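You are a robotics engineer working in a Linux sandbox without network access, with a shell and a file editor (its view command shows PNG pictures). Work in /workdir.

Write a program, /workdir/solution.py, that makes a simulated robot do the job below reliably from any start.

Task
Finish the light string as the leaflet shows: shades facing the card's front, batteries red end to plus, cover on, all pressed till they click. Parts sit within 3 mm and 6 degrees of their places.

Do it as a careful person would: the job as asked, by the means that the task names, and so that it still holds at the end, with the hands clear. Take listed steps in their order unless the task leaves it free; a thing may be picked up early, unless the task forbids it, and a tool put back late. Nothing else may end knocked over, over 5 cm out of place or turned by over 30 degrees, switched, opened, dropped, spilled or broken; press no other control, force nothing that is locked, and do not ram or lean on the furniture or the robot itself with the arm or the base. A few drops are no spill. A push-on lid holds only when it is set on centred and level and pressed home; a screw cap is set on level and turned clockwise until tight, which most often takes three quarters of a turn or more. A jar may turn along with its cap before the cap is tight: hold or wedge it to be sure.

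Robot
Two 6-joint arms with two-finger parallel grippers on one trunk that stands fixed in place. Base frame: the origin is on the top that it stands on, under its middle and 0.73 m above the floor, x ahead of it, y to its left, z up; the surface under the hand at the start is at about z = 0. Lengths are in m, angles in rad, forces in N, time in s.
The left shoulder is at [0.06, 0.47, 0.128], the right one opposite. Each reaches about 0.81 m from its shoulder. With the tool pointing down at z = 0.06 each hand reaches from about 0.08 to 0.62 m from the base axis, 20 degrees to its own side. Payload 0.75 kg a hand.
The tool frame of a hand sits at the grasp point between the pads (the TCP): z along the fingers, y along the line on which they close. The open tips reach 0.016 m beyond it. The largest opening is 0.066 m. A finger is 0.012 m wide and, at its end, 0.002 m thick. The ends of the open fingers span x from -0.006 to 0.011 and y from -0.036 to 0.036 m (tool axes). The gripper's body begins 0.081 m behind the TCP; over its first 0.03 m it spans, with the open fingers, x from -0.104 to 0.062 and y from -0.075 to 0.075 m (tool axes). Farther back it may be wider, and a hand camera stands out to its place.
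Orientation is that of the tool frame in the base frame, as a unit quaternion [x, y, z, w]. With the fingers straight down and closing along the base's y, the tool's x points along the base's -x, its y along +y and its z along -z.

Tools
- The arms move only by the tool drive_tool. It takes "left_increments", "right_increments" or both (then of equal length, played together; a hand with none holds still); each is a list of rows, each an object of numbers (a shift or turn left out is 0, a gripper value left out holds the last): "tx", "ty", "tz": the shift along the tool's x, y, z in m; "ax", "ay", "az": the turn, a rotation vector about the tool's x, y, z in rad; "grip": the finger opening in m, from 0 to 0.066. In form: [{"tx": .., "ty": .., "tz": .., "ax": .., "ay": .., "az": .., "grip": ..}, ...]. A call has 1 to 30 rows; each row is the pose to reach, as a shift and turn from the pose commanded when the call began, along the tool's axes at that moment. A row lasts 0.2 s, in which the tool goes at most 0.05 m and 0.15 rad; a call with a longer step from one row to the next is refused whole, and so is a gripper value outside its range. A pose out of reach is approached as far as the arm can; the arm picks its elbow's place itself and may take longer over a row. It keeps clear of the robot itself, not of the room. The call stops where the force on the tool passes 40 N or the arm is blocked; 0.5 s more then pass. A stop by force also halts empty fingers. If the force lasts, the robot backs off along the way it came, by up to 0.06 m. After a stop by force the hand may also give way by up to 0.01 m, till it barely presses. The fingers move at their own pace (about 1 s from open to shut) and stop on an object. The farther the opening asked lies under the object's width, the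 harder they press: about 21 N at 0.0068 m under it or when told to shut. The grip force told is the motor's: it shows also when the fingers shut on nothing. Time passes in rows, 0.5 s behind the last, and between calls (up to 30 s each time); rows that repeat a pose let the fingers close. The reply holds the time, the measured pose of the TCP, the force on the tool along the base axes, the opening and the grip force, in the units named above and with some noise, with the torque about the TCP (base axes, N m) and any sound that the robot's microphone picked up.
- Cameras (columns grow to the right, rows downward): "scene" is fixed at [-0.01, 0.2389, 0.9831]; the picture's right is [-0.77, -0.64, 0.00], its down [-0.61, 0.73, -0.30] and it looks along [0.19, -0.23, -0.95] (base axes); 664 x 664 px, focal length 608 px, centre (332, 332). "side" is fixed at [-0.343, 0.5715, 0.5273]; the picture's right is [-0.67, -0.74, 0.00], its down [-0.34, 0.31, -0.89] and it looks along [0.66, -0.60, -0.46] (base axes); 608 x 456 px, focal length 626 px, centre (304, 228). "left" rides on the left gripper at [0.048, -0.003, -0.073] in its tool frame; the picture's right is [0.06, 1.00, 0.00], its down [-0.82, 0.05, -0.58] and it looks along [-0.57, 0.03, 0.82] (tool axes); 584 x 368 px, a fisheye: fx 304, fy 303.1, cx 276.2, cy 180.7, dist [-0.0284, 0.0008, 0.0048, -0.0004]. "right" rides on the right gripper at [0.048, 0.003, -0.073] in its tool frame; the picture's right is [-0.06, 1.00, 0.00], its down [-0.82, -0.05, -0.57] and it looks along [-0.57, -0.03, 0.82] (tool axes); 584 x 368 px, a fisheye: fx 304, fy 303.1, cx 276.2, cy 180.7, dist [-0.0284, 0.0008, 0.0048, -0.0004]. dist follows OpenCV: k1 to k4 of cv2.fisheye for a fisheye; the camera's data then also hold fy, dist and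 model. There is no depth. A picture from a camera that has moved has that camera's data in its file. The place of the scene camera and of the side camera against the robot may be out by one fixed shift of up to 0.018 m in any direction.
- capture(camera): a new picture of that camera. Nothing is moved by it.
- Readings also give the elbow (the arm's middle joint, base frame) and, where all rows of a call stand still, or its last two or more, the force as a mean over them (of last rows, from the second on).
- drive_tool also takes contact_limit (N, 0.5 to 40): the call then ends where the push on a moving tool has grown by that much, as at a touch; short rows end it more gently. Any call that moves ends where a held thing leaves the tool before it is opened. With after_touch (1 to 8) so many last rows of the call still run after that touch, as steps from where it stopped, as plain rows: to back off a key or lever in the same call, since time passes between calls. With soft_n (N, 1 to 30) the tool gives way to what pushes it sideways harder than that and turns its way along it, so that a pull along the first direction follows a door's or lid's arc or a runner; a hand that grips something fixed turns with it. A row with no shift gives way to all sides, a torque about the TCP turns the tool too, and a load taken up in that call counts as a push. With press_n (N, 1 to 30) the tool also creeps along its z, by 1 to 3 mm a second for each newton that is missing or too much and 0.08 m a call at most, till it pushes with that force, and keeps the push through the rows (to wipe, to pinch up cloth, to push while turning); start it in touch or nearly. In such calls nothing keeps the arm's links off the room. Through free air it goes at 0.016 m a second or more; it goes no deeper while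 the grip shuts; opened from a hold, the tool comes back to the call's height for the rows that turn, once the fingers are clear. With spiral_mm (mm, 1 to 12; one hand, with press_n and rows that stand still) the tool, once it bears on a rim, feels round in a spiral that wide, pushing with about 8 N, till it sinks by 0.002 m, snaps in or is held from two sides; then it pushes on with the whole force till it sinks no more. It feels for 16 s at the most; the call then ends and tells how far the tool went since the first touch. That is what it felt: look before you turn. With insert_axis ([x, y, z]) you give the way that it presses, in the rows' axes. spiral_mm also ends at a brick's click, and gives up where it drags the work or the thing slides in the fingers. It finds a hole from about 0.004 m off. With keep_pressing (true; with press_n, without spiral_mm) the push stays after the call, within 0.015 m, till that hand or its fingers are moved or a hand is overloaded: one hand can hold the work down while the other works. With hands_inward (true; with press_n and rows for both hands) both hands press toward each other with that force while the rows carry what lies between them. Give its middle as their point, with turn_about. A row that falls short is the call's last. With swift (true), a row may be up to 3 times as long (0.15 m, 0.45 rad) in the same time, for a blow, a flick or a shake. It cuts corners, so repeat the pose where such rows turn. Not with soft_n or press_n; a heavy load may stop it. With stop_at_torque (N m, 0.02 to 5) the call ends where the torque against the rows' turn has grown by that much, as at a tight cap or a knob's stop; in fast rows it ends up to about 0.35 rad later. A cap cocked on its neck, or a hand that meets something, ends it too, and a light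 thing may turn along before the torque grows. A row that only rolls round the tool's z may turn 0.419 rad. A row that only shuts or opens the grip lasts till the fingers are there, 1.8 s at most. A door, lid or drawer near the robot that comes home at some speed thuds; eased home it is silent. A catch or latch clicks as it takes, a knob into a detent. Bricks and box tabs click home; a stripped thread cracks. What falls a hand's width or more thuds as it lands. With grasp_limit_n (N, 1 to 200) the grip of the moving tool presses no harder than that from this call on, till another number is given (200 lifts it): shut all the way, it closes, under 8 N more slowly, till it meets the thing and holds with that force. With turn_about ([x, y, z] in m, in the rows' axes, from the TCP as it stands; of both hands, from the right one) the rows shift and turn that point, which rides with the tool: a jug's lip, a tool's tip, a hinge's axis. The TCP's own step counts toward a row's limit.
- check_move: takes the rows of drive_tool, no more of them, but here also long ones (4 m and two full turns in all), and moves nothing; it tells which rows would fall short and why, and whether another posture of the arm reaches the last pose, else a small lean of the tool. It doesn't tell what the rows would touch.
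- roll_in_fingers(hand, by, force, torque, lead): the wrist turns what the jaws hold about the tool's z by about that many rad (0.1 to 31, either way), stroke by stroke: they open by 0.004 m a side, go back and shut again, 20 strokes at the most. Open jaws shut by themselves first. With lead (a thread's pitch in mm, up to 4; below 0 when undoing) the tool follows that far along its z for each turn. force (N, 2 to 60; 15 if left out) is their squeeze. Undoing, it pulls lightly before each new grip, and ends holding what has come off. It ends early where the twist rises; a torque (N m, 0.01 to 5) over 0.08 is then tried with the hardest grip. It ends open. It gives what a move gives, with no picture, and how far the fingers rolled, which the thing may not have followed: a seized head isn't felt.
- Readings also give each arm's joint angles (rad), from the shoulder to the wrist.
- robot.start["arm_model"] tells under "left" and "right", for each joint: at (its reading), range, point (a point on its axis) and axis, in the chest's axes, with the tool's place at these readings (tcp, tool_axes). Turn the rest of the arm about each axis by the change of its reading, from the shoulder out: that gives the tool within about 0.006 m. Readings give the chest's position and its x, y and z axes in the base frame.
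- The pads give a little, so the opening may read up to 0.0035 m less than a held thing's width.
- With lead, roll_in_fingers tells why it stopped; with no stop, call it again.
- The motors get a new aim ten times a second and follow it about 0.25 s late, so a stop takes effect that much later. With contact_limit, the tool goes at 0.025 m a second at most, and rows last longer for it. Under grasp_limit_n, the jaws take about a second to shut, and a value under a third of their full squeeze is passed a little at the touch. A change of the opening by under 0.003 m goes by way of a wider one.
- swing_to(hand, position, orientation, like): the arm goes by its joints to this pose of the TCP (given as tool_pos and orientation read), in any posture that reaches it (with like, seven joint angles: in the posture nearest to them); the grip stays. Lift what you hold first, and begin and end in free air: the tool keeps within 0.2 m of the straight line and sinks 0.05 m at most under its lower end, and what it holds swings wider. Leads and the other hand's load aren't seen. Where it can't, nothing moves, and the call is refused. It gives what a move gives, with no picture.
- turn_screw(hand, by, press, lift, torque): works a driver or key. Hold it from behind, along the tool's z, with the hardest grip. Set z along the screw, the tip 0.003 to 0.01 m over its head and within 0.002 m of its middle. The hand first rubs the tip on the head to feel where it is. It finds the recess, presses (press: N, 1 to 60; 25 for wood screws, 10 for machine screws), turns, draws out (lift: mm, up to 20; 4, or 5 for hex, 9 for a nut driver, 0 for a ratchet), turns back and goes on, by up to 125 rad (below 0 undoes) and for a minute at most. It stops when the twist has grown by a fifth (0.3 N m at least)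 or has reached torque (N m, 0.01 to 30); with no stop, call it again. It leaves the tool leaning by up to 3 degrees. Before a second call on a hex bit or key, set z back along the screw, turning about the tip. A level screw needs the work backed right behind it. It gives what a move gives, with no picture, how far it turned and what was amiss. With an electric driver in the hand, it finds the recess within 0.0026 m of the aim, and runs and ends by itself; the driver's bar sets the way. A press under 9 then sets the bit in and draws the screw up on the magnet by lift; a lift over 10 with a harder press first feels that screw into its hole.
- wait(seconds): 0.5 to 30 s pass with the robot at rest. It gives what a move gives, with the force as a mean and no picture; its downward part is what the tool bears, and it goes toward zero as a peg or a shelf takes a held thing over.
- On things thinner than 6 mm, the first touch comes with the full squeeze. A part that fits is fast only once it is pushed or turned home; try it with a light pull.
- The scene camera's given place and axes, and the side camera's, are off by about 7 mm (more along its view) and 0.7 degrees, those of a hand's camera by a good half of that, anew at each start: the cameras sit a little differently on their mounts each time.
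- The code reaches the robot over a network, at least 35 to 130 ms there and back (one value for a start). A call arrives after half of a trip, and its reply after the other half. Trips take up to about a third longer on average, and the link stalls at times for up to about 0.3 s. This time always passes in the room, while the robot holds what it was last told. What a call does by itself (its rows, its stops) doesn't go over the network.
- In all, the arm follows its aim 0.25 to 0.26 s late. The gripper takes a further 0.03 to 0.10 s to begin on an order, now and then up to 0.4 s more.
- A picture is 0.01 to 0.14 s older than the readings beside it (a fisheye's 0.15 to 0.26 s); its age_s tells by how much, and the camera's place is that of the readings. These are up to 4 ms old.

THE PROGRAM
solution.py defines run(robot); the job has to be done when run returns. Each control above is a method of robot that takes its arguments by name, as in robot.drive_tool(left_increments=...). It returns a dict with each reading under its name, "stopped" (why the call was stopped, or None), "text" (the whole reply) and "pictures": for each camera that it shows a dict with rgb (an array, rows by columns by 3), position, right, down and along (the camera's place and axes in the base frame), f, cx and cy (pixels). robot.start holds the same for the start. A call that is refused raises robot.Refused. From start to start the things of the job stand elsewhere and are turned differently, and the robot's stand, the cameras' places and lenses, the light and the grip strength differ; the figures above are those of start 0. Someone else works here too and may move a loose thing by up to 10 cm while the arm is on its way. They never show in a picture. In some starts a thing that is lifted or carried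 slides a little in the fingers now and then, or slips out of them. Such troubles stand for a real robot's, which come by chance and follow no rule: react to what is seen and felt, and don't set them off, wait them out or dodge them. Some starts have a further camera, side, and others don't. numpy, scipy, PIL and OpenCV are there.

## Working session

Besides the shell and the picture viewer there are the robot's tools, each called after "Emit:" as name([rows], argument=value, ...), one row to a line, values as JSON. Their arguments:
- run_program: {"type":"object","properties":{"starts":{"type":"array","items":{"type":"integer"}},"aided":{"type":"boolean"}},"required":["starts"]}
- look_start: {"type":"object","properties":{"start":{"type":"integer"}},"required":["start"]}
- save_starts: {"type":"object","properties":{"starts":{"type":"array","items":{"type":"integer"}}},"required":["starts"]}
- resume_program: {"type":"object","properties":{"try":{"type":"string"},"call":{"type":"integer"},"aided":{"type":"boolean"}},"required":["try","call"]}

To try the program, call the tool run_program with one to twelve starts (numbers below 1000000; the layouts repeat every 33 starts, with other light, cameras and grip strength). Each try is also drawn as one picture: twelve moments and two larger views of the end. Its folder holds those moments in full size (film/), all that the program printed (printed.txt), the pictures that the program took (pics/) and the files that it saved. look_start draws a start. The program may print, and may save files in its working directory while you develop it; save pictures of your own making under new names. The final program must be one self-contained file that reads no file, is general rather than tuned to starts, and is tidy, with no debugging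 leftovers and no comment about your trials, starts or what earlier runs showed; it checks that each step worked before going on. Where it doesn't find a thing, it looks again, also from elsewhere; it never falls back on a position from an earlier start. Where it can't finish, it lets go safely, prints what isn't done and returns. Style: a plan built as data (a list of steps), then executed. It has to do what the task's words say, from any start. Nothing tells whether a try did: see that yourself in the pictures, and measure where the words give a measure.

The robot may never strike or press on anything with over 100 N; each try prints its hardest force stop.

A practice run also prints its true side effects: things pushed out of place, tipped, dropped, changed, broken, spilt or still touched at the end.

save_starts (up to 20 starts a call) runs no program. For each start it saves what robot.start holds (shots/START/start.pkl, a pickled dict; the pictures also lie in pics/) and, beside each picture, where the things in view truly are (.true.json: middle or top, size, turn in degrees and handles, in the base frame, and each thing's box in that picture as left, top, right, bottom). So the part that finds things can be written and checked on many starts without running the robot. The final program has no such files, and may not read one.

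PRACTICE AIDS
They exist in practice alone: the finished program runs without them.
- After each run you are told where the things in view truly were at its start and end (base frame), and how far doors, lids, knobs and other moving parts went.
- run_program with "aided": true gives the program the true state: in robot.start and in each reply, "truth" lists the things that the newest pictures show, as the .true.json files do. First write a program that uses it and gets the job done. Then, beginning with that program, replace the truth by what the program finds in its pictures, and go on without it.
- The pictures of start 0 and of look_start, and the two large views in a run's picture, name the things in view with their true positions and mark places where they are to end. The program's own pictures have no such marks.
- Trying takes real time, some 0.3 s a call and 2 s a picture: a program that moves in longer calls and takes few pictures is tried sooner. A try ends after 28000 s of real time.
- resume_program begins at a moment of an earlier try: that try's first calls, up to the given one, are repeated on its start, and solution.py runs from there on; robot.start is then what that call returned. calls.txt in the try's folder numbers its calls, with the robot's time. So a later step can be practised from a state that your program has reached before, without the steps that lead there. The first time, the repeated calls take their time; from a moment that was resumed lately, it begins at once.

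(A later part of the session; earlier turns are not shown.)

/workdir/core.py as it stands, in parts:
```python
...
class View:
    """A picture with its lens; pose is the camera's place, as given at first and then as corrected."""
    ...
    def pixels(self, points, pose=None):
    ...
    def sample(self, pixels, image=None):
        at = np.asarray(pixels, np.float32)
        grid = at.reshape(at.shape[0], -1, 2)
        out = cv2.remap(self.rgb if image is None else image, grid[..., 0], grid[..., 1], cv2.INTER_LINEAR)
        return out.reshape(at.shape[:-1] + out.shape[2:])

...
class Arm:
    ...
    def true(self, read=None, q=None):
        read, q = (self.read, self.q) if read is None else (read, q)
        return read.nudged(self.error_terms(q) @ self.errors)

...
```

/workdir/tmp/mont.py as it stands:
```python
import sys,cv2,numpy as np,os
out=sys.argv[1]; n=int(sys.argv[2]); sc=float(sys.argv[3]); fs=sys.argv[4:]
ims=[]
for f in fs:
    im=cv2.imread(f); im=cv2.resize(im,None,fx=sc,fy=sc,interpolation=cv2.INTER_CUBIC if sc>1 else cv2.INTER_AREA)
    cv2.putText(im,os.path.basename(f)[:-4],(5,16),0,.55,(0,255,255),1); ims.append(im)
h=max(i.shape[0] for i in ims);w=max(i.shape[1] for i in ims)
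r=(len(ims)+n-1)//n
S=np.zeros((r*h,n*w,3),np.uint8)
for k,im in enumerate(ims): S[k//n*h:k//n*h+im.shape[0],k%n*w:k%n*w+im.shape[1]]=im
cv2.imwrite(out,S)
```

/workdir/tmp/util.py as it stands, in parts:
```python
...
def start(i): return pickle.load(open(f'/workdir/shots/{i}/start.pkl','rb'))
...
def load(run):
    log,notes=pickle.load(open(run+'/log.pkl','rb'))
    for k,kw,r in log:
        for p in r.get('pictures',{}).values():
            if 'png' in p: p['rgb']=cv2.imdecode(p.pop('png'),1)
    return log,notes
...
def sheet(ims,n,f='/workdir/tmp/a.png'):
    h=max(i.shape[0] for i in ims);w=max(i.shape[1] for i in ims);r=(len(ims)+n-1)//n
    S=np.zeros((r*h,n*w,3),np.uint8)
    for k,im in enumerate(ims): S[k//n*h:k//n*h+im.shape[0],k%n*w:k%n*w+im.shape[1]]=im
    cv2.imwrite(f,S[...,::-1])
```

```bash
cd /workdir; cat src/dev.py exp/common.py exp/e3.py tmp/util.py build.sh; cat runs/009_start1/printed.txt | head -120
```

```text
# ======== dev harness
import pickle as _pk, traceback as _tb, time as _time
np.set_printoptions(suppress=True, linewidth=170, precision=2)
class Rec:
    def __init__(s, robot):
        s._r=robot; s.start=robot.start; s.Refused=robot.Refused; s.log=[('start',{},robot.start)]; s.notes=[]
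    def __getattr__(s,k):
        def f(**kw):
            r=getattr(s._r,k)(**kw); s.log.append((k,kw,r))
            if k!='capture' and k!='check_move':
                ex=[x for x in r['text'].split('\n') if not x.startswith(('left_','right_','chest','clock','left joints','right joints'))]
                if ex: print(f'   [{len(s.log)-1}]',ex)
            return r
        return f
    def save(s):
        for k,kw,r in s.log:
            for p in r.get('pictures',{}).values():
                if isinstance(p.get('rgb'),np.ndarray): p['png']=cv2.imencode('.png',p.pop('rgb'))[1]
        _pk.dump((s.log,s.notes),open('log.pkl','wb'))
def truth(reply,name):
    return [t for t in reply.get('truth',[]) if t['name'].startswith(name)]
def sight(arm,card,first=False,hidden=()):
    v=arm.look()
    if first:
        found,scale=match_card(v,card,.03,np.radians([-6,-3,0,3,6]),(.94,1,1.06))
        rel=found.inv()@v.pose; v.pose=card@Pose(rel.R,rel.p/scale)
    pose,n,info=track_card(v,card,[.05]*3+[.02]*3 if first else [.01]*3+[.003]*3,(10,8,5,3,2,2) if first else (6,3,2),hidden)
    d=pose.minus(v.pose);print('   sight',n,np.degrees(d[:3]),d[3:]*1e3)
    if n>50:
        seen=pose@arm.lens.inv();A=np.eye(6);A[3:,:3]=np.cross(np.eye(3),pose.p-seen.p).T
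        arm.learn(v.read,v.q,seen,A.T@info@A/.5**2);v.pose=pose
    arm.robot.notes.append((len(arm.robot.log)-1,arm.name,(v.pose.R,v.pose.p),(arm.lens.R,arm.lens.p),n))
    return v
def show(arm,pose,tag=''):
    d=arm.true().minus(pose);print(f'[{len(arm.robot.log)-1}]',tag,'miss deg',np.degrees(d[:3]),'mm',d[3:]*1e3,'F',arm.force,'w',arm.width,arm.reply[arm.name+'_grasp_force'])
def setup(robot,h,card):
    a=Arm(robot,h);s=1 if h=='left' else -1
    a.go(hanging([.25,.35*s,.2]));print('fingers',a.find_fingers(a.look()),a.lens.minus(a.nominal)*1e3)
    return a
def run(robot):
    robot=Rec(robot)
    try: main(robot)
    except Exception: _tb.print_exc(file=__import__('sys').stdout)
    robot.save()
def tell(a,name,k=0):
    r=a.robot.capture(camera='side');t=truth(r,name)
    print('   TRUTH',[(x['centre'],x['yaw'],x['tilt']) for x in t])
def descend(a,t,z0,z1,step=.002,fmax=12,tag=''):
    qp=a.joints_for(t.shifted(UP*z0));f0=None
    for z in np.arange(z0-step,z1,-step):
        q=a.joints_for(t.shifted(UP*z))
        if z==z0-step: a.drive([a.lead(q)])
        else: a.drive([a.aim+q-qp])
        qp=q;show(a,t,f'z {z*1e3:.0f}')
        if 'snap' in a.reply['text'] or 'click' in a.reply['text']: return True
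        if a.force[2]>fmax: return False
def main(robot):
    card=upright([.275,.04,CARD_TOP])
    l=setup(robot,'left',card);a=setup(robot,'right',card)
    for i,(p,y) in enumerate((([.27,-.06,.12],0),([.275,-.12,.1],1.57))):
        a.go(hanging(p,y));sight(a,card,i==0)
    def pick(c,yaw,z,own,w):
        c=np.array(c);g=hanging(c+[0,0,z],yaw);g=g.shifted(-g.R[:,0]*PAD_X)
        a.go(g.shifted(UP*.06),grip=.066,tolerance=.002);sight(a,card)
        a.go(g.shifted(UP*.02),grip=w,tolerance=.001);sight(a,card)
        a.go(g,tolerance=.0007,pace=.015);sight(a,card)
        a.grip(0);show(a,g,'shut');sight(a,card)
        inhand=a.true().inv()@upright(c,own)
        a.go(g.shifted(UP*.06));sight(a,card);return inhand
    def over(t,z):
        a.go(t.shifted(UP*.05));sight(a,card)
        a.go(t.shifted(UP*(z+.002)),tolerance=.0007);sight(a,card);a.go(t.shifted(UP*z),tolerance=.0005)
    for x,s in((.327,1),(.287,-1)):
        inhand=pick([x,-.237,.011],np.pi/2,.013,0,.03)
        t=card@upright([.015*s,-.1385,.009])@inhand.inv();over(t,.021)
        descend(a,t,.021,-.02,.003,20);sight(a,card);a.grip(.022);a.go(t.shifted(UP*.05));sight(a,card);tell(a,'battery')
    inhand=pick([.177,-.312,0],np.pi/2,.028,0,.03)
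    t=card@upright([0,-.1385,.010])@inhand.inv();over(t,.014)
    descend(a,t,.014,-.03,.003,25);sight(a,card);a.grip(.03);a.go(t.shifted(UP*.05),grip=.066);sight(a,card);tell(a,'battery')
    for p,y in(([.27,-.1,.09],0),([.29,-.06,.09],.5),([.275,-.08,.09],1.57)):
        a.go(hanging(p,y));sight(a,card)
import sys; sys.path.insert(0,'/workdir')
from core import *
import pickle,json,glob
np.set_printoptions(suppress=True,linewidth=170,precision=2)
class Fake:
    class Refused(Exception): pass
    def __init__(s,st): s.start=st
def start(i): return pickle.load(open(f'/workdir/shots/{i}/start.pkl','rb'))
def pic(f):
    d=json.load(open(f[:-4]+'.json'));d['rgb']=cv2.imread(f)[...,::-1];return d
def load(run):
    log,notes=pickle.load(open(run+'/log.pkl','rb'))
    for k,kw,r in log:
        for p in r.get('pictures',{}).values():
            if 'png' in p: p['rgb']=cv2.imdecode(p.pop('png'),1)
    return log,notes
def draw(v,pts,sc=2,col=(0,255,255),im=None,box=None):
    if im is None: im=cv2.resize(v.rgb.clip(0,255).astype(np.uint8),None,fx=sc,fy=sc,interpolation=cv2.INTER_CUBIC)
    for u in np.reshape(pts,(-1,2)):
        if np.isfinite(u).all() and abs(u).max()<3000: cv2.circle(im,tuple(((u+.5)*sc*16-8).astype(int).tolist()),14,col,-1,cv2.LINE_AA,4)
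    return im
def sheet(ims,n,f='/workdir/tmp/a.png'):
    h=max(i.shape[0] for i in ims);w=max(i.shape[1] for i in ims);r=(len(ims)+n-1)//n
    S=np.zeros((r*h,n*w,3),np.uint8)
    for k,im in enumerate(ims): S[k//n*h:k//n*h+im.shape[0],k%n*w:k%n*w+im.shape[1]]=im
    cv2.imwrite(f,S[...,::-1])
#!/bin/bash
cd /workdir; cat src/[a-z]_*.py > core.py
if [ -n "$1" ]; then cat core.py src/dev.py $1 > solution.py; else cp core.py solution.py; fi
python3 -c "import ast;ast.parse(open('/workdir/solution.py').read())"
fingers True [ 4.23 -0.57  0.9   0.75 -0.04  3.38]
fingers True [-14.47  -3.95   3.15  -1.62  -1.17   1.27]
   sight 352 [3.62 1.71 2.22] [  9.09 -14.93  -5.85]
   sight 365 [ 0.76 -0.57 -0.63] [-2.99  0.27 -1.28]
   sight 187 [-0.2  -0.32  0.65] [-1.75 -1.12  0.19]
   sight 51 [-0.17  0.01  0.02] [-0.34 -1.35 -0.43]
   sight 33 [0.26 0.02 0.04] [ 0.45 -0.63 -0.63]
[23] shut miss deg [0.14 0.66 0.47] mm [0.6  0.35 0.31] F [0.  0.6 0.2] w 0.0126 20.2
   sight 30 [ 0.04 -0.04  0.11] [ 0.64 -0.18  0.34]
   sight 61 [-0.03  0.01  0.08] [ 0.61 -1.33 -0.9 ]
   sight 118 [ 0.03 -0.17  0.03] [ 0.44 -2.8  -0.71]
   sight 91 [0.14 0.12 0.13] [ 0.08  1.43 -0.13]
[45] z 18 miss deg [ 0.02 -0.14 -0.13] mm [-0.57 -0.48 17.98] F [-2.8 -5.2 -0.4] w 0.0126 19.8
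[46] z 15 miss deg [ 0.02 -0.14 -0.14] mm [-0.05  0.23 16.09] F [-2.5 -3.   1.3] w 0.0126 20.5
[47] z 12 miss deg [ 0.02 -0.15 -0.15] mm [ 0.68  0.54 14.4 ] F [-3.6 -4.7  2.6] w 0.0126 20.0
[48] z 9 miss deg [-0.06 -0.22 -0.15] mm [ 1.17  0.53 13.98] F [-2.4 -5.3  4.9] w 0.0127 20.4
[49] z 6 miss deg [-0.23 -0.22 -0.16] mm [ 1.37  0.65 10.74] F [-3.  -5.2  6.2] w 0.0127 19.9
[50] z 3 miss deg [-0.15 -0.15 -0.17] mm [1.71 0.67 9.66] F [-2.5 -4.3  8.5] w 0.0127 20.1
[51] z 0 miss deg [ 0.17 -0.17 -0.19] mm [1.56 0.98 8.83] F [-3.4 -5.7 11.1] w 0.0127 19.8
[52] z -3 miss deg [ 0.4  -0.25 -0.38] mm [1.51 2.19 6.59] F [-4.6 -6.3 12.2] w 0.0133 20.0
[53] z -6 miss deg [ 0.48 -0.18 -0.31] mm [1.54 3.11 4.62] F [-4.4 -4.9 12. ] w 0.0133 20.2
[54] z -9 miss deg [ 0.8  -0.36 -0.26] mm [1.59 3.72 2.99] F [-4.  -5.1 15.6] w 0.0133 19.9
[55] z -12 miss deg [ 0.72 -0.43 -0.26] mm [1.58 3.61 2.56] F [-5.1 -7.1 19.3] w 0.0132 20.1
[56] z -15 miss deg [ 0.88 -0.44 -0.27] mm [1.6  3.61 2.5 ] F [-6.2 -9.  22.4] w 0.0132 20.2
   sight 68 [0.01 0.1  0.06] [-0.56 -0.49 -0.31]
   sight 180 [ 0.48  0.1  -0.  ] [-0.09 -0.08 -3.86]
   TRUTH [([0.287, -0.237, 0.011], -90.0, 11), ([0.291, -0.097, 0.027], -95.0, 1), ([0.177, -0.312, 0.011], -90.0, 0)]
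   sight 220 [-0.11  0.1   0.13] [-0.42  0.23  0.74]
   sight 67 [-0.27  0.03 -0.05] [-0.36 -0.76  2.87]
   sight 20 [-0.09  0.06  0.02] [-0.74 -0.41 -1.04]
[72] shut miss deg [-0.2   0.83 -0.25] mm [-1.12  1.2   0.41] F [-5.8 -3.5  3.2] w 0.013 20.0
   sight 1 [-0.07  0.01 -0.  ] [ 0.   -0.36 -0.56]
   sight 59 [ 0.05  0.15 -0.02] [ 0.02  0.02 -3.92]
   sight 110 [-0.04  0.32  0.21] [ 1.3  -2.24  0.86]
   sight 89 [0.12 0.1  0.01] [0.18 1.45 0.15]
[90] z 18 miss deg [0.39 0.08 0.  ] mm [ 0.8   0.76 20.09] F [0.  0.3 0.8] w 0.013 19.9
[91] z 15 miss deg [ 0.22  0.08 -0.1 ] mm [ 0.47  1.5  16.18] F [0.4 0.3 1.3] w 0.013 20.6
[92] z 12 miss deg [ 0.22  0.08 -0.11] mm [ 0.47  1.52 13.68] F [0.3 0.8 2. ] w 0.013 20.2
[93] z 9 miss deg [ 0.29 -0.01 -0.12] mm [ 0.68  1.42 12.79] F [ 1.1 -0.7  5.7] w 0.013 20.1
[94] z 6 miss deg [ 0.05  0.06 -0.06] mm [0.66 0.77 8.54] F [ 0.5 -1.9  4.6] w 0.013 20.2
[95] z 3 miss deg [ 0.13 -0.02  0.01] mm [0.66 0.87 7.46] F [-1.1 -3.2  6.8] w 0.013 20.5
[96] z 0 miss deg [ 0.13 -0.03  0.  ] mm [0.67 0.88 6.16] F [-1.9 -2.9  9.7] w 0.013 20.2
[97] z -3 miss deg [ 0.37 -0.12 -0.01] mm [0.79 1.08 5.3 ] F [-0.8 -2.1 13.4] w 0.013 19.9
[98] z -6 miss deg [ 0.52 -0.28 -0.03] mm [0.6  1.99 2.84] F [-2.5 -4.2 14. ] w 0.0131 19.2
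[99] z -9 miss deg [ 0.6  -0.21 -0.04] mm [0.72 2.3  2.16] F [-2.7 -4.1 19. ] w 0.0127 20.4
[100] z -12 miss deg [ 0.68 -0.29 -0.05] mm [0.72 2.3  2.07] F [-2.7 -5.7 22. ] w 0.0127 20.0
   sight 67 [-0.08  0.09  0.07] [-0.01 -0.13  0.09]
   sight 174 [ 0.14 -0.    0.27] [ 1.51 -0.18 -1.37]
   TRUTH [([0.26, -0.097, 0.027], -88.0, 14), ([0.29, -0.098, 0.027], -94.0, 4), ([0.177, -0.312, 0.011], -90.0, 0)]
   [106] ['the right upper arm leant on something, up to 44 N', 'hardest press of base, trunk or arm so far: 44 N', 'stops so far: 1', 'stopped in row 7 (right hand): the arm was blocked (upper arm on something outside); the commanded pose is now the measured one']
   sight 92 [0.05 0.11 0.25] [ 1.   -1.66  1.41]
   [108] ['the right upper arm leant on something, up to 5 N', 'hardest press of base, trunk or arm so far: 44 N', 'stops so far: 1']
   [109] ['hardest press of base, trunk or arm so far: 44 N', 'stops so far: 1']
   [110] ['hardest press of base, trunk or arm so far: 44 N', 'stops so far: 1']
   [111] ['hardest press of base, trunk or arm so far: 44 N', 'stops so far: 1']
   [112] ['hardest press of base, trunk or arm so far: 44 N', 'stops so far: 1']
   [113] ['hardest press of base, trunk or arm so far: 44 N', 'stops so far: 1']
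   sight 13 [-0.1  -0.09  0.25] [1.17 0.   0.45]
   [115] ['hardest press of base, trunk or arm so far: 44 N', 'stops so far: 1']
   sight 0 [0. 0. 0.] [0. 0. 0.]
   [117] ['hardest press of base, trunk or arm so far: 44 N', 'stops so far: 1']
[117] shut miss deg [-0.55  0.22 -0.07] mm [-0.64 -0.63  0.44] F [-0.4  1.5  1.8] w 0.0094 20.2
   sight 0 [0. 0. 0.] [0. 0. 0.]
   [119] ['the right upper arm leant on something, up to 39 N', 'hardest press of base, trunk or arm so far: 44 N', 'stops so far: 2', 'stopped in row 2 (right hand): the arm was blocked (upper arm on something outside); the commanded pose is now the measured one']
   sight 0 [0. 0. 0.] [0. 0. 0.]
   [121] ['the right upper arm leant on something, up to 9 N', 'hardest press of base, trunk or arm so far: 44 N', 'stops so far: 2']
   sight 98 [ 0.02 -0.01  0.15] [-1.31 -3.36  0.21]
   [123] ['hardest press of base, trunk or arm so far: 44 N', 'stops so far: 2']
   [124] ['hardest press of base, trunk or arm so far: 44 N', 'stops so far: 2']
   [125] ['hardest press of base, trunk or arm so far: 44 N', 'stops so far: 2']
   [126] ['hardest press of base, trunk or arm so far: 44 N', 'stops so far: 2']
   [127] ['hardest press of base, trunk or arm so far: 44 N', 'stops so far: 2']
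   [128] ['hardest press of base, trunk or arm so far: 44 N', 'stops so far: 2']
   [129] ['hardest press of base, trunk or arm so far: 44 N', 'stops so far: 2']
   sight 72 [ 0.   -0.02  0.11] [1.03 1.18 0.21]
   [131] ['hardest press of base, trunk or arm so far: 44 N', 'stops so far: 2']
   [132] ['hardest press of base, trunk or arm so far: 44 N', 'stops so far: 2']
   [133] ['hardest press of base, trunk or arm so far: 44 N', 'stops so far: 2']
   [134] ['hardest press of base, trunk or arm so far: 44 N', 'stops so far: 2']
   [135] ['hardest press of base, trunk or arm so far: 44 N', 'stops so far: 2']
   [136] ['hardest press of base, trunk or arm so far: 44 N', 'stops so far: 2']
   [137] ['hardest press of base, trunk or arm so far: 44 N', 'stops so far: 2']
   [138] ['hardest press of base, trunk or arm so far: 44 N', 'stops so far: 2']
   [139] ['hardest press of base, trunk or arm so far: 44 N', 'stops so far: 2']
   [140] ['hardest press of base, trunk or arm so far: 44 N', 'stops so far: 2']
[140] z 11 miss deg [0.32 0.4  0.  ] mm [-1.76  1.04 11.7 ] F [-0.4 -1.7  1.6] w 0.0093 20.1
   [141] ['hardest press of base, trunk or arm so far: 44 N', 'stops so far: 2']
[141] z 8 miss deg [0.4  0.31 0.16] mm [-1.66  1.24 11.41] F [ 0.3 -0.3  4.4] w 0.0093 20.3
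   [142] ['hardest press of base, trunk or arm so far: 44 N', 'stops so far: 2']
[142] z 5 miss deg [ 0.56  0.3  -0.02] mm [-1.02  1.35 10.34] F [ 0.  -0.9  7.9] w 0.0094 19.8
   [143] ['hardest press of base, trunk or arm so far: 44 N', 'stops so far: 2']
[143] z 2 miss deg [ 0.56  0.3  -0.02] mm [-0.51  1.86  9.05] F [-1.9 -1.6 10.2] w 0.0094 19.9
   [144] ['hardest press of base, trunk or arm so far: 44 N', 'stops so far: 2']
[144] z -1 miss deg [0.8  0.2  0.03] mm [-0.38  1.76  7.19] F [-0.6 -1.5 11.4] w 0.0094 19.5
   [145] ['hardest press of base, trunk or arm so far: 44 N', 'stops so far: 2']
[145] z -4 miss deg [0.88 0.12 0.02] mm [-0.27  1.77  5.4 ] F [-0.9 -2.3 14.1] w 0.0095 20.2
   [146] ['hardest press of base, trunk or arm so far: 44 N', 'stops so far: 2']
[146] z -7 miss deg [1.04 0.11 0.  ] mm [-0.44  1.68  4.03] F [-2.8 -2.2 16.4] w 0.0094 19.9
   [147] ['heard: snap, snap', 'hardest press of base, trunk or arm so far: 44 N', 'stops so far: 2']
[147] z -10 miss deg [ 1.04  0.1  -0.01] mm [-0.33  1.69  2.74] F [-3.3 -4.9 16.9] w 0.0094 20.3
   sight 74 [ 0.06 -0.05  0.08] [0.67 0.75 0.47]
   [149] ['hardest press of base, trunk or arm so far: 44 N', 'stops so far: 2']
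   [150] ['hardest press of base, trunk or arm so far: 44 N', 'stops so far: 2']
   sight 347 [ 0.37  0.24 -0.08] [-1.19  0.47 -2.53]
   TRUTH [([0.261, -0.097, 0.022], -88.0, 4), ([0.291, -0.097, 0.023], -93.0, 8), ([0.276, -0.097, 0.034], -90.0, 0)]
   [153] ['hardest press of base, trunk or arm so far: 44 N', 'stops so far: 2']
   sight 217 [-0.12  0.17 -0.01] [0.55 2.23 1.18]
   [155] ['hardest press of base, trunk or arm so far: 44 N', 'stops so far: 2']
   sight 187 [ 0.08  0.07 -0.08] [-0.12  0.02 -0.35]
   [157] ['hardest press of base, trunk or arm so far: 44 N', 'stops so far: 2']
   sight 351 [-0.02  0.05 -0.34] [-0.25  0.2   0.4 ]
```

```bash
cd /workdir; ls runs/009_start1 runs/009_start1/film; cat > tmp/t.py <<'E'
exec(open('tmp/util.py').read())
log,notes=load('runs/009_start1')
for i in list(range(103,122)):
    k,kw,r=log[i]
    if k=='drive_tool': print(i,r['right_tool_pos'],r['right_joint angles'],r['right_elbow'],r['stopped'])
st=start(1)
print(json.dumps(st['arm_model']['right']))
for c in st['pictures']: print(c,st['pictures'][c]['position'])
E
python3 tmp/t.py; cat shots/1/pics/*scene*.true.json | head -c 4000
```

```text
runs/009_start1:
calls.txt
film
film.png
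log.pkl
pics
printed.txt
solution.py

runs/009_start1/film:
00_0s.png
01_11s.png
02_21s.png
03_32s.png
04_44s.png
05_54s.png
06_66s.png
07_77s.png
08_88s.png
09_99s.png
10_111s.png
11_124s.png
103 [0.2597, -0.0937, 0.0703] [1.098, 0.367, 0.0, 1.606, -0.031, 1.237, -0.49] [0.1321, -0.324, 0.387] None
106 [0.1864, -0.3111, 0.0875] [0.939, -0.363, 0.0, 2.429, -0.045, 1.126, -0.639] [0.0308, -0.5103, 0.4273] stopped in row 7 (right hand): the arm was blocked (upper arm on something outside); the commanded pose is now the measured one
108 [0.1892, -0.3102, 0.0512] [0.937, -0.272, 0.0, 2.496, -0.058, 0.967, -0.621] [0.0478, -0.4894, 0.4358] None
109 [0.1851, -0.3128, 0.0477] [0.948, -0.271, 0.0, 2.51, -0.061, 0.962, -0.621] [0.048, -0.4897, 0.4326] None
110 [0.1863, -0.3145, 0.0475] [0.935, -0.269, 0.0, 2.51, -0.056, 0.965, -0.634] [0.048, -0.4897, 0.4326] None
111 [0.1874, -0.313, 0.0498] [0.935, -0.276, 0.0, 2.506, -0.058, 0.965, -0.628] [0.0456, -0.4896, 0.4345] None
112 [0.186, -0.3125, 0.0489] [0.942, -0.281, 0.0, 2.515, -0.058, 0.953, -0.628] [0.0482, -0.4932, 0.4347] None
113 [0.1853, -0.3136, 0.049] [0.939, -0.283, 0.0, 2.517, -0.054, 0.96, -0.627] [0.046, -0.4878, 0.4321] None
115 [0.1856, -0.3138, 0.0292] [0.937, -0.222, 0.0, 2.546, -0.058, 0.871, -0.627] [0.0539, -0.4753, 0.4347] None
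117 [0.1852, -0.3143, 0.029] [0.937, -0.22, 0.0, 2.546, -0.058, 0.873, -0.627] [0.0583, -0.4737, 0.4349] None
119 [0.1883, -0.3113, 0.0845] [0.939, -0.361, 0.0, 2.44, -0.054, 1.101, -0.634] [0.0297, -0.5114, 0.43] stopped in row 2 (right hand): the arm was blocked (upper arm on something outside); the commanded pose is now the measured one
121 [0.2795, -0.1046, 0.0831] [1.054, 0.368, 0.0, 1.56, -0.054, 1.307, -0.524] [0.1398, -0.3284, 0.3853] None
{"at": [1.12574, 0.80879, 0.0, 0.35448, 0.00122, 1.99893, 1.11579], "range": [[-3.05433, 3.05433], [-1.81514, 1.22173], [0.0, 0.0], [0.03491, 3.10669], [-3.05433, 3.05433], [-1.8326, 2.19911], [-3.05433, 3.05433]], "point": [[0.06, -0.47, -0.048], [0.06, -0.47, 0.0], [0.06, -0.47, 0.0], [0.1711, -0.237, 0.164], [0.2502, -0.0712, 0.2433], [0.2897, 0.0116, 0.2829], [0.2887, 0.0097, 0.1782]], "axis": [[0.0, 0.0, 1.0], [-0.9026, 0.4305, 0.0], [0.0, 0.0, 0.0], [-0.9026, 0.4305, 0.0], [0.3952, 0.8287, 0.3963], [-0.9028, 0.43, 0.0011], [-0.0099, -0.0181, -0.9998]], "slides": [false, false, false, false, false, false, false], "tcp": [0.2878, 0.008, 0.0832], "tool_axes": [[-0.9999, -0.0097, 0.0093], [-0.0099, 0.9998, -0.018], [-0.0091, -0.0181, -0.9998]]}
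scene [0.44 0.02 1.02]
right [0.24 0.01 0.28]
left [0.34 0.36 0.35]
side [0.13 0.87 0.4 ]
{"time_s": 0.0, "things": [{"name": "pumpkin shade", "centre": [0.146, 0.265, 0.02], "size": [0.04, 0.04, 0.039], "yaw": -43.0, "tilt": 0, "foot_top_z": [0.0, 0.039], "box": [441, 322, 467, 348]}, {"name": "ghost shade", "centre": [0.21, -0.197, 0.022], "size": [0.036, 0.036, 0.044], "yaw": -134.0, "tilt": 0, "foot_top_z": [0.0, 0.044], "box": [153, 400, 180, 425]}, {"name": "cauldron shade", "centre": [0.177, 0.36, 0.017], "size": [0.038, 0.038, 0.033], "yaw": -145.0, "tilt": 0, "foot_top_z": [0.0, 0.033], "box": [504, 332, 531, 359]}, {"name": "pumpkin shade", "centre": [0.307, -0.327, 0.02], "size": [0.04, 0.04, 0.039], "yaw": -57.0, "tilt": 0, "foot_top_z": [0.0, 0.039], "box": [66, 473, 96, 501]}, {"name": "ghost shade", "centre": [0.319, 0.349, 0.022], "size": [0.036, 0.036, 0.044], "yaw": 9.0, "tilt": 0, "foot_top_z": [0.0, 0.044], "box": [515, 424, 542, 449]}, {"name": "cauldron shade", "centre": [0.413, 0.227, 0.017], "size": [0.038, 0.038, 0.033], "yaw": 30.0, "tilt": 0, "foot_top_z": [0.0, 0.033], "box": [449, 496, 477, 523]}, {"name": "battery", "centre": [0.287, -0.237, 0.011], "size": [0.05, 0.014, 0.014], "yaw": -90.0, "tilt": 11, "foot_top_z": [0.003, 0.019], "box": [125, 459, 160, 473]}, {"name": "battery", "centre": [0.327, -0.237, 0.011], "size": [0.05, 0.014, 0.014], "yaw": -90.0, "tilt": 11, "foot_top_z": [0.003, 0.019], "box": [126, 486, 162, 500]}, {"name": "battery cover", "centre": [0.177, -0.312, 0.011], "size": [0.063, 0.059, 0.021], "yaw": -90.0, "tilt": 0, "foot_top_z": [0.0, 0.021], "box": [71, 381, 114, 424]}, {"name": "light string card", "centre": [0.275, 0.04, 0.024], "size": [0.38, 0.12, 0.029], "yaw": -90.0, "tilt": 0, "foot_top_z": [0.009, 0.038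], "box": [197, 380, 454, 491]}, {"name": "leaflet", "centre": [0.541, -0.091, 0.133], "size": [0.42, 0.193, 0.265], "yaw": -97.0, "tilt": 0, "foot_top_z": [0.0, 0.265], "box": [54, 561, 424, 664]}, {"name": "ball of twine", "centre": [0.248, 0.487, 0.036], "size": [0.074, 0.074, 0.072], "yaw": -96.0, "tilt": 0, "foot_top_z": [0.0, 0.072], "box": [584, 351, 639, 400]}]}
```

View /workdir/runs/009_start1/film.png

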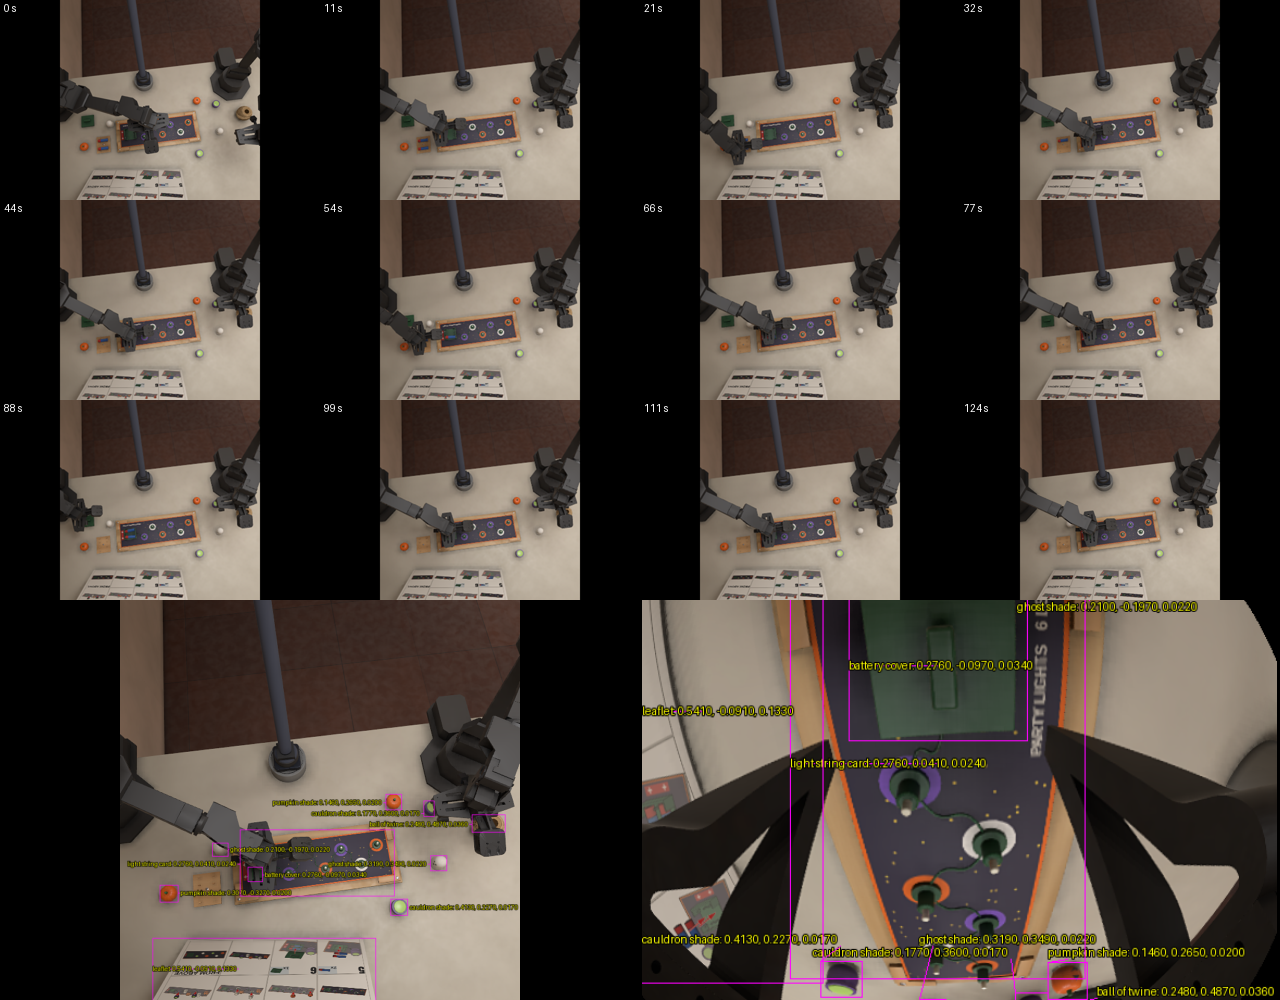

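```bash
cd /workdir; python3 tmp/mont.py tmp/a.png 6 0.45 $(for i in $(seq 0 23); do ls shots/$i/pics/*scene.png; done); python3 tmp/mont.py tmp/b.png 4 0.6 $(for i in $(seq 0 23); do ls shots/$i/pics/*side.png 2>/dev/null; done | head -16)
```

```text
(no output)
```

View /workdir/tmp/a.png

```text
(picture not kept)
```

View /workdir/tmp/b.png

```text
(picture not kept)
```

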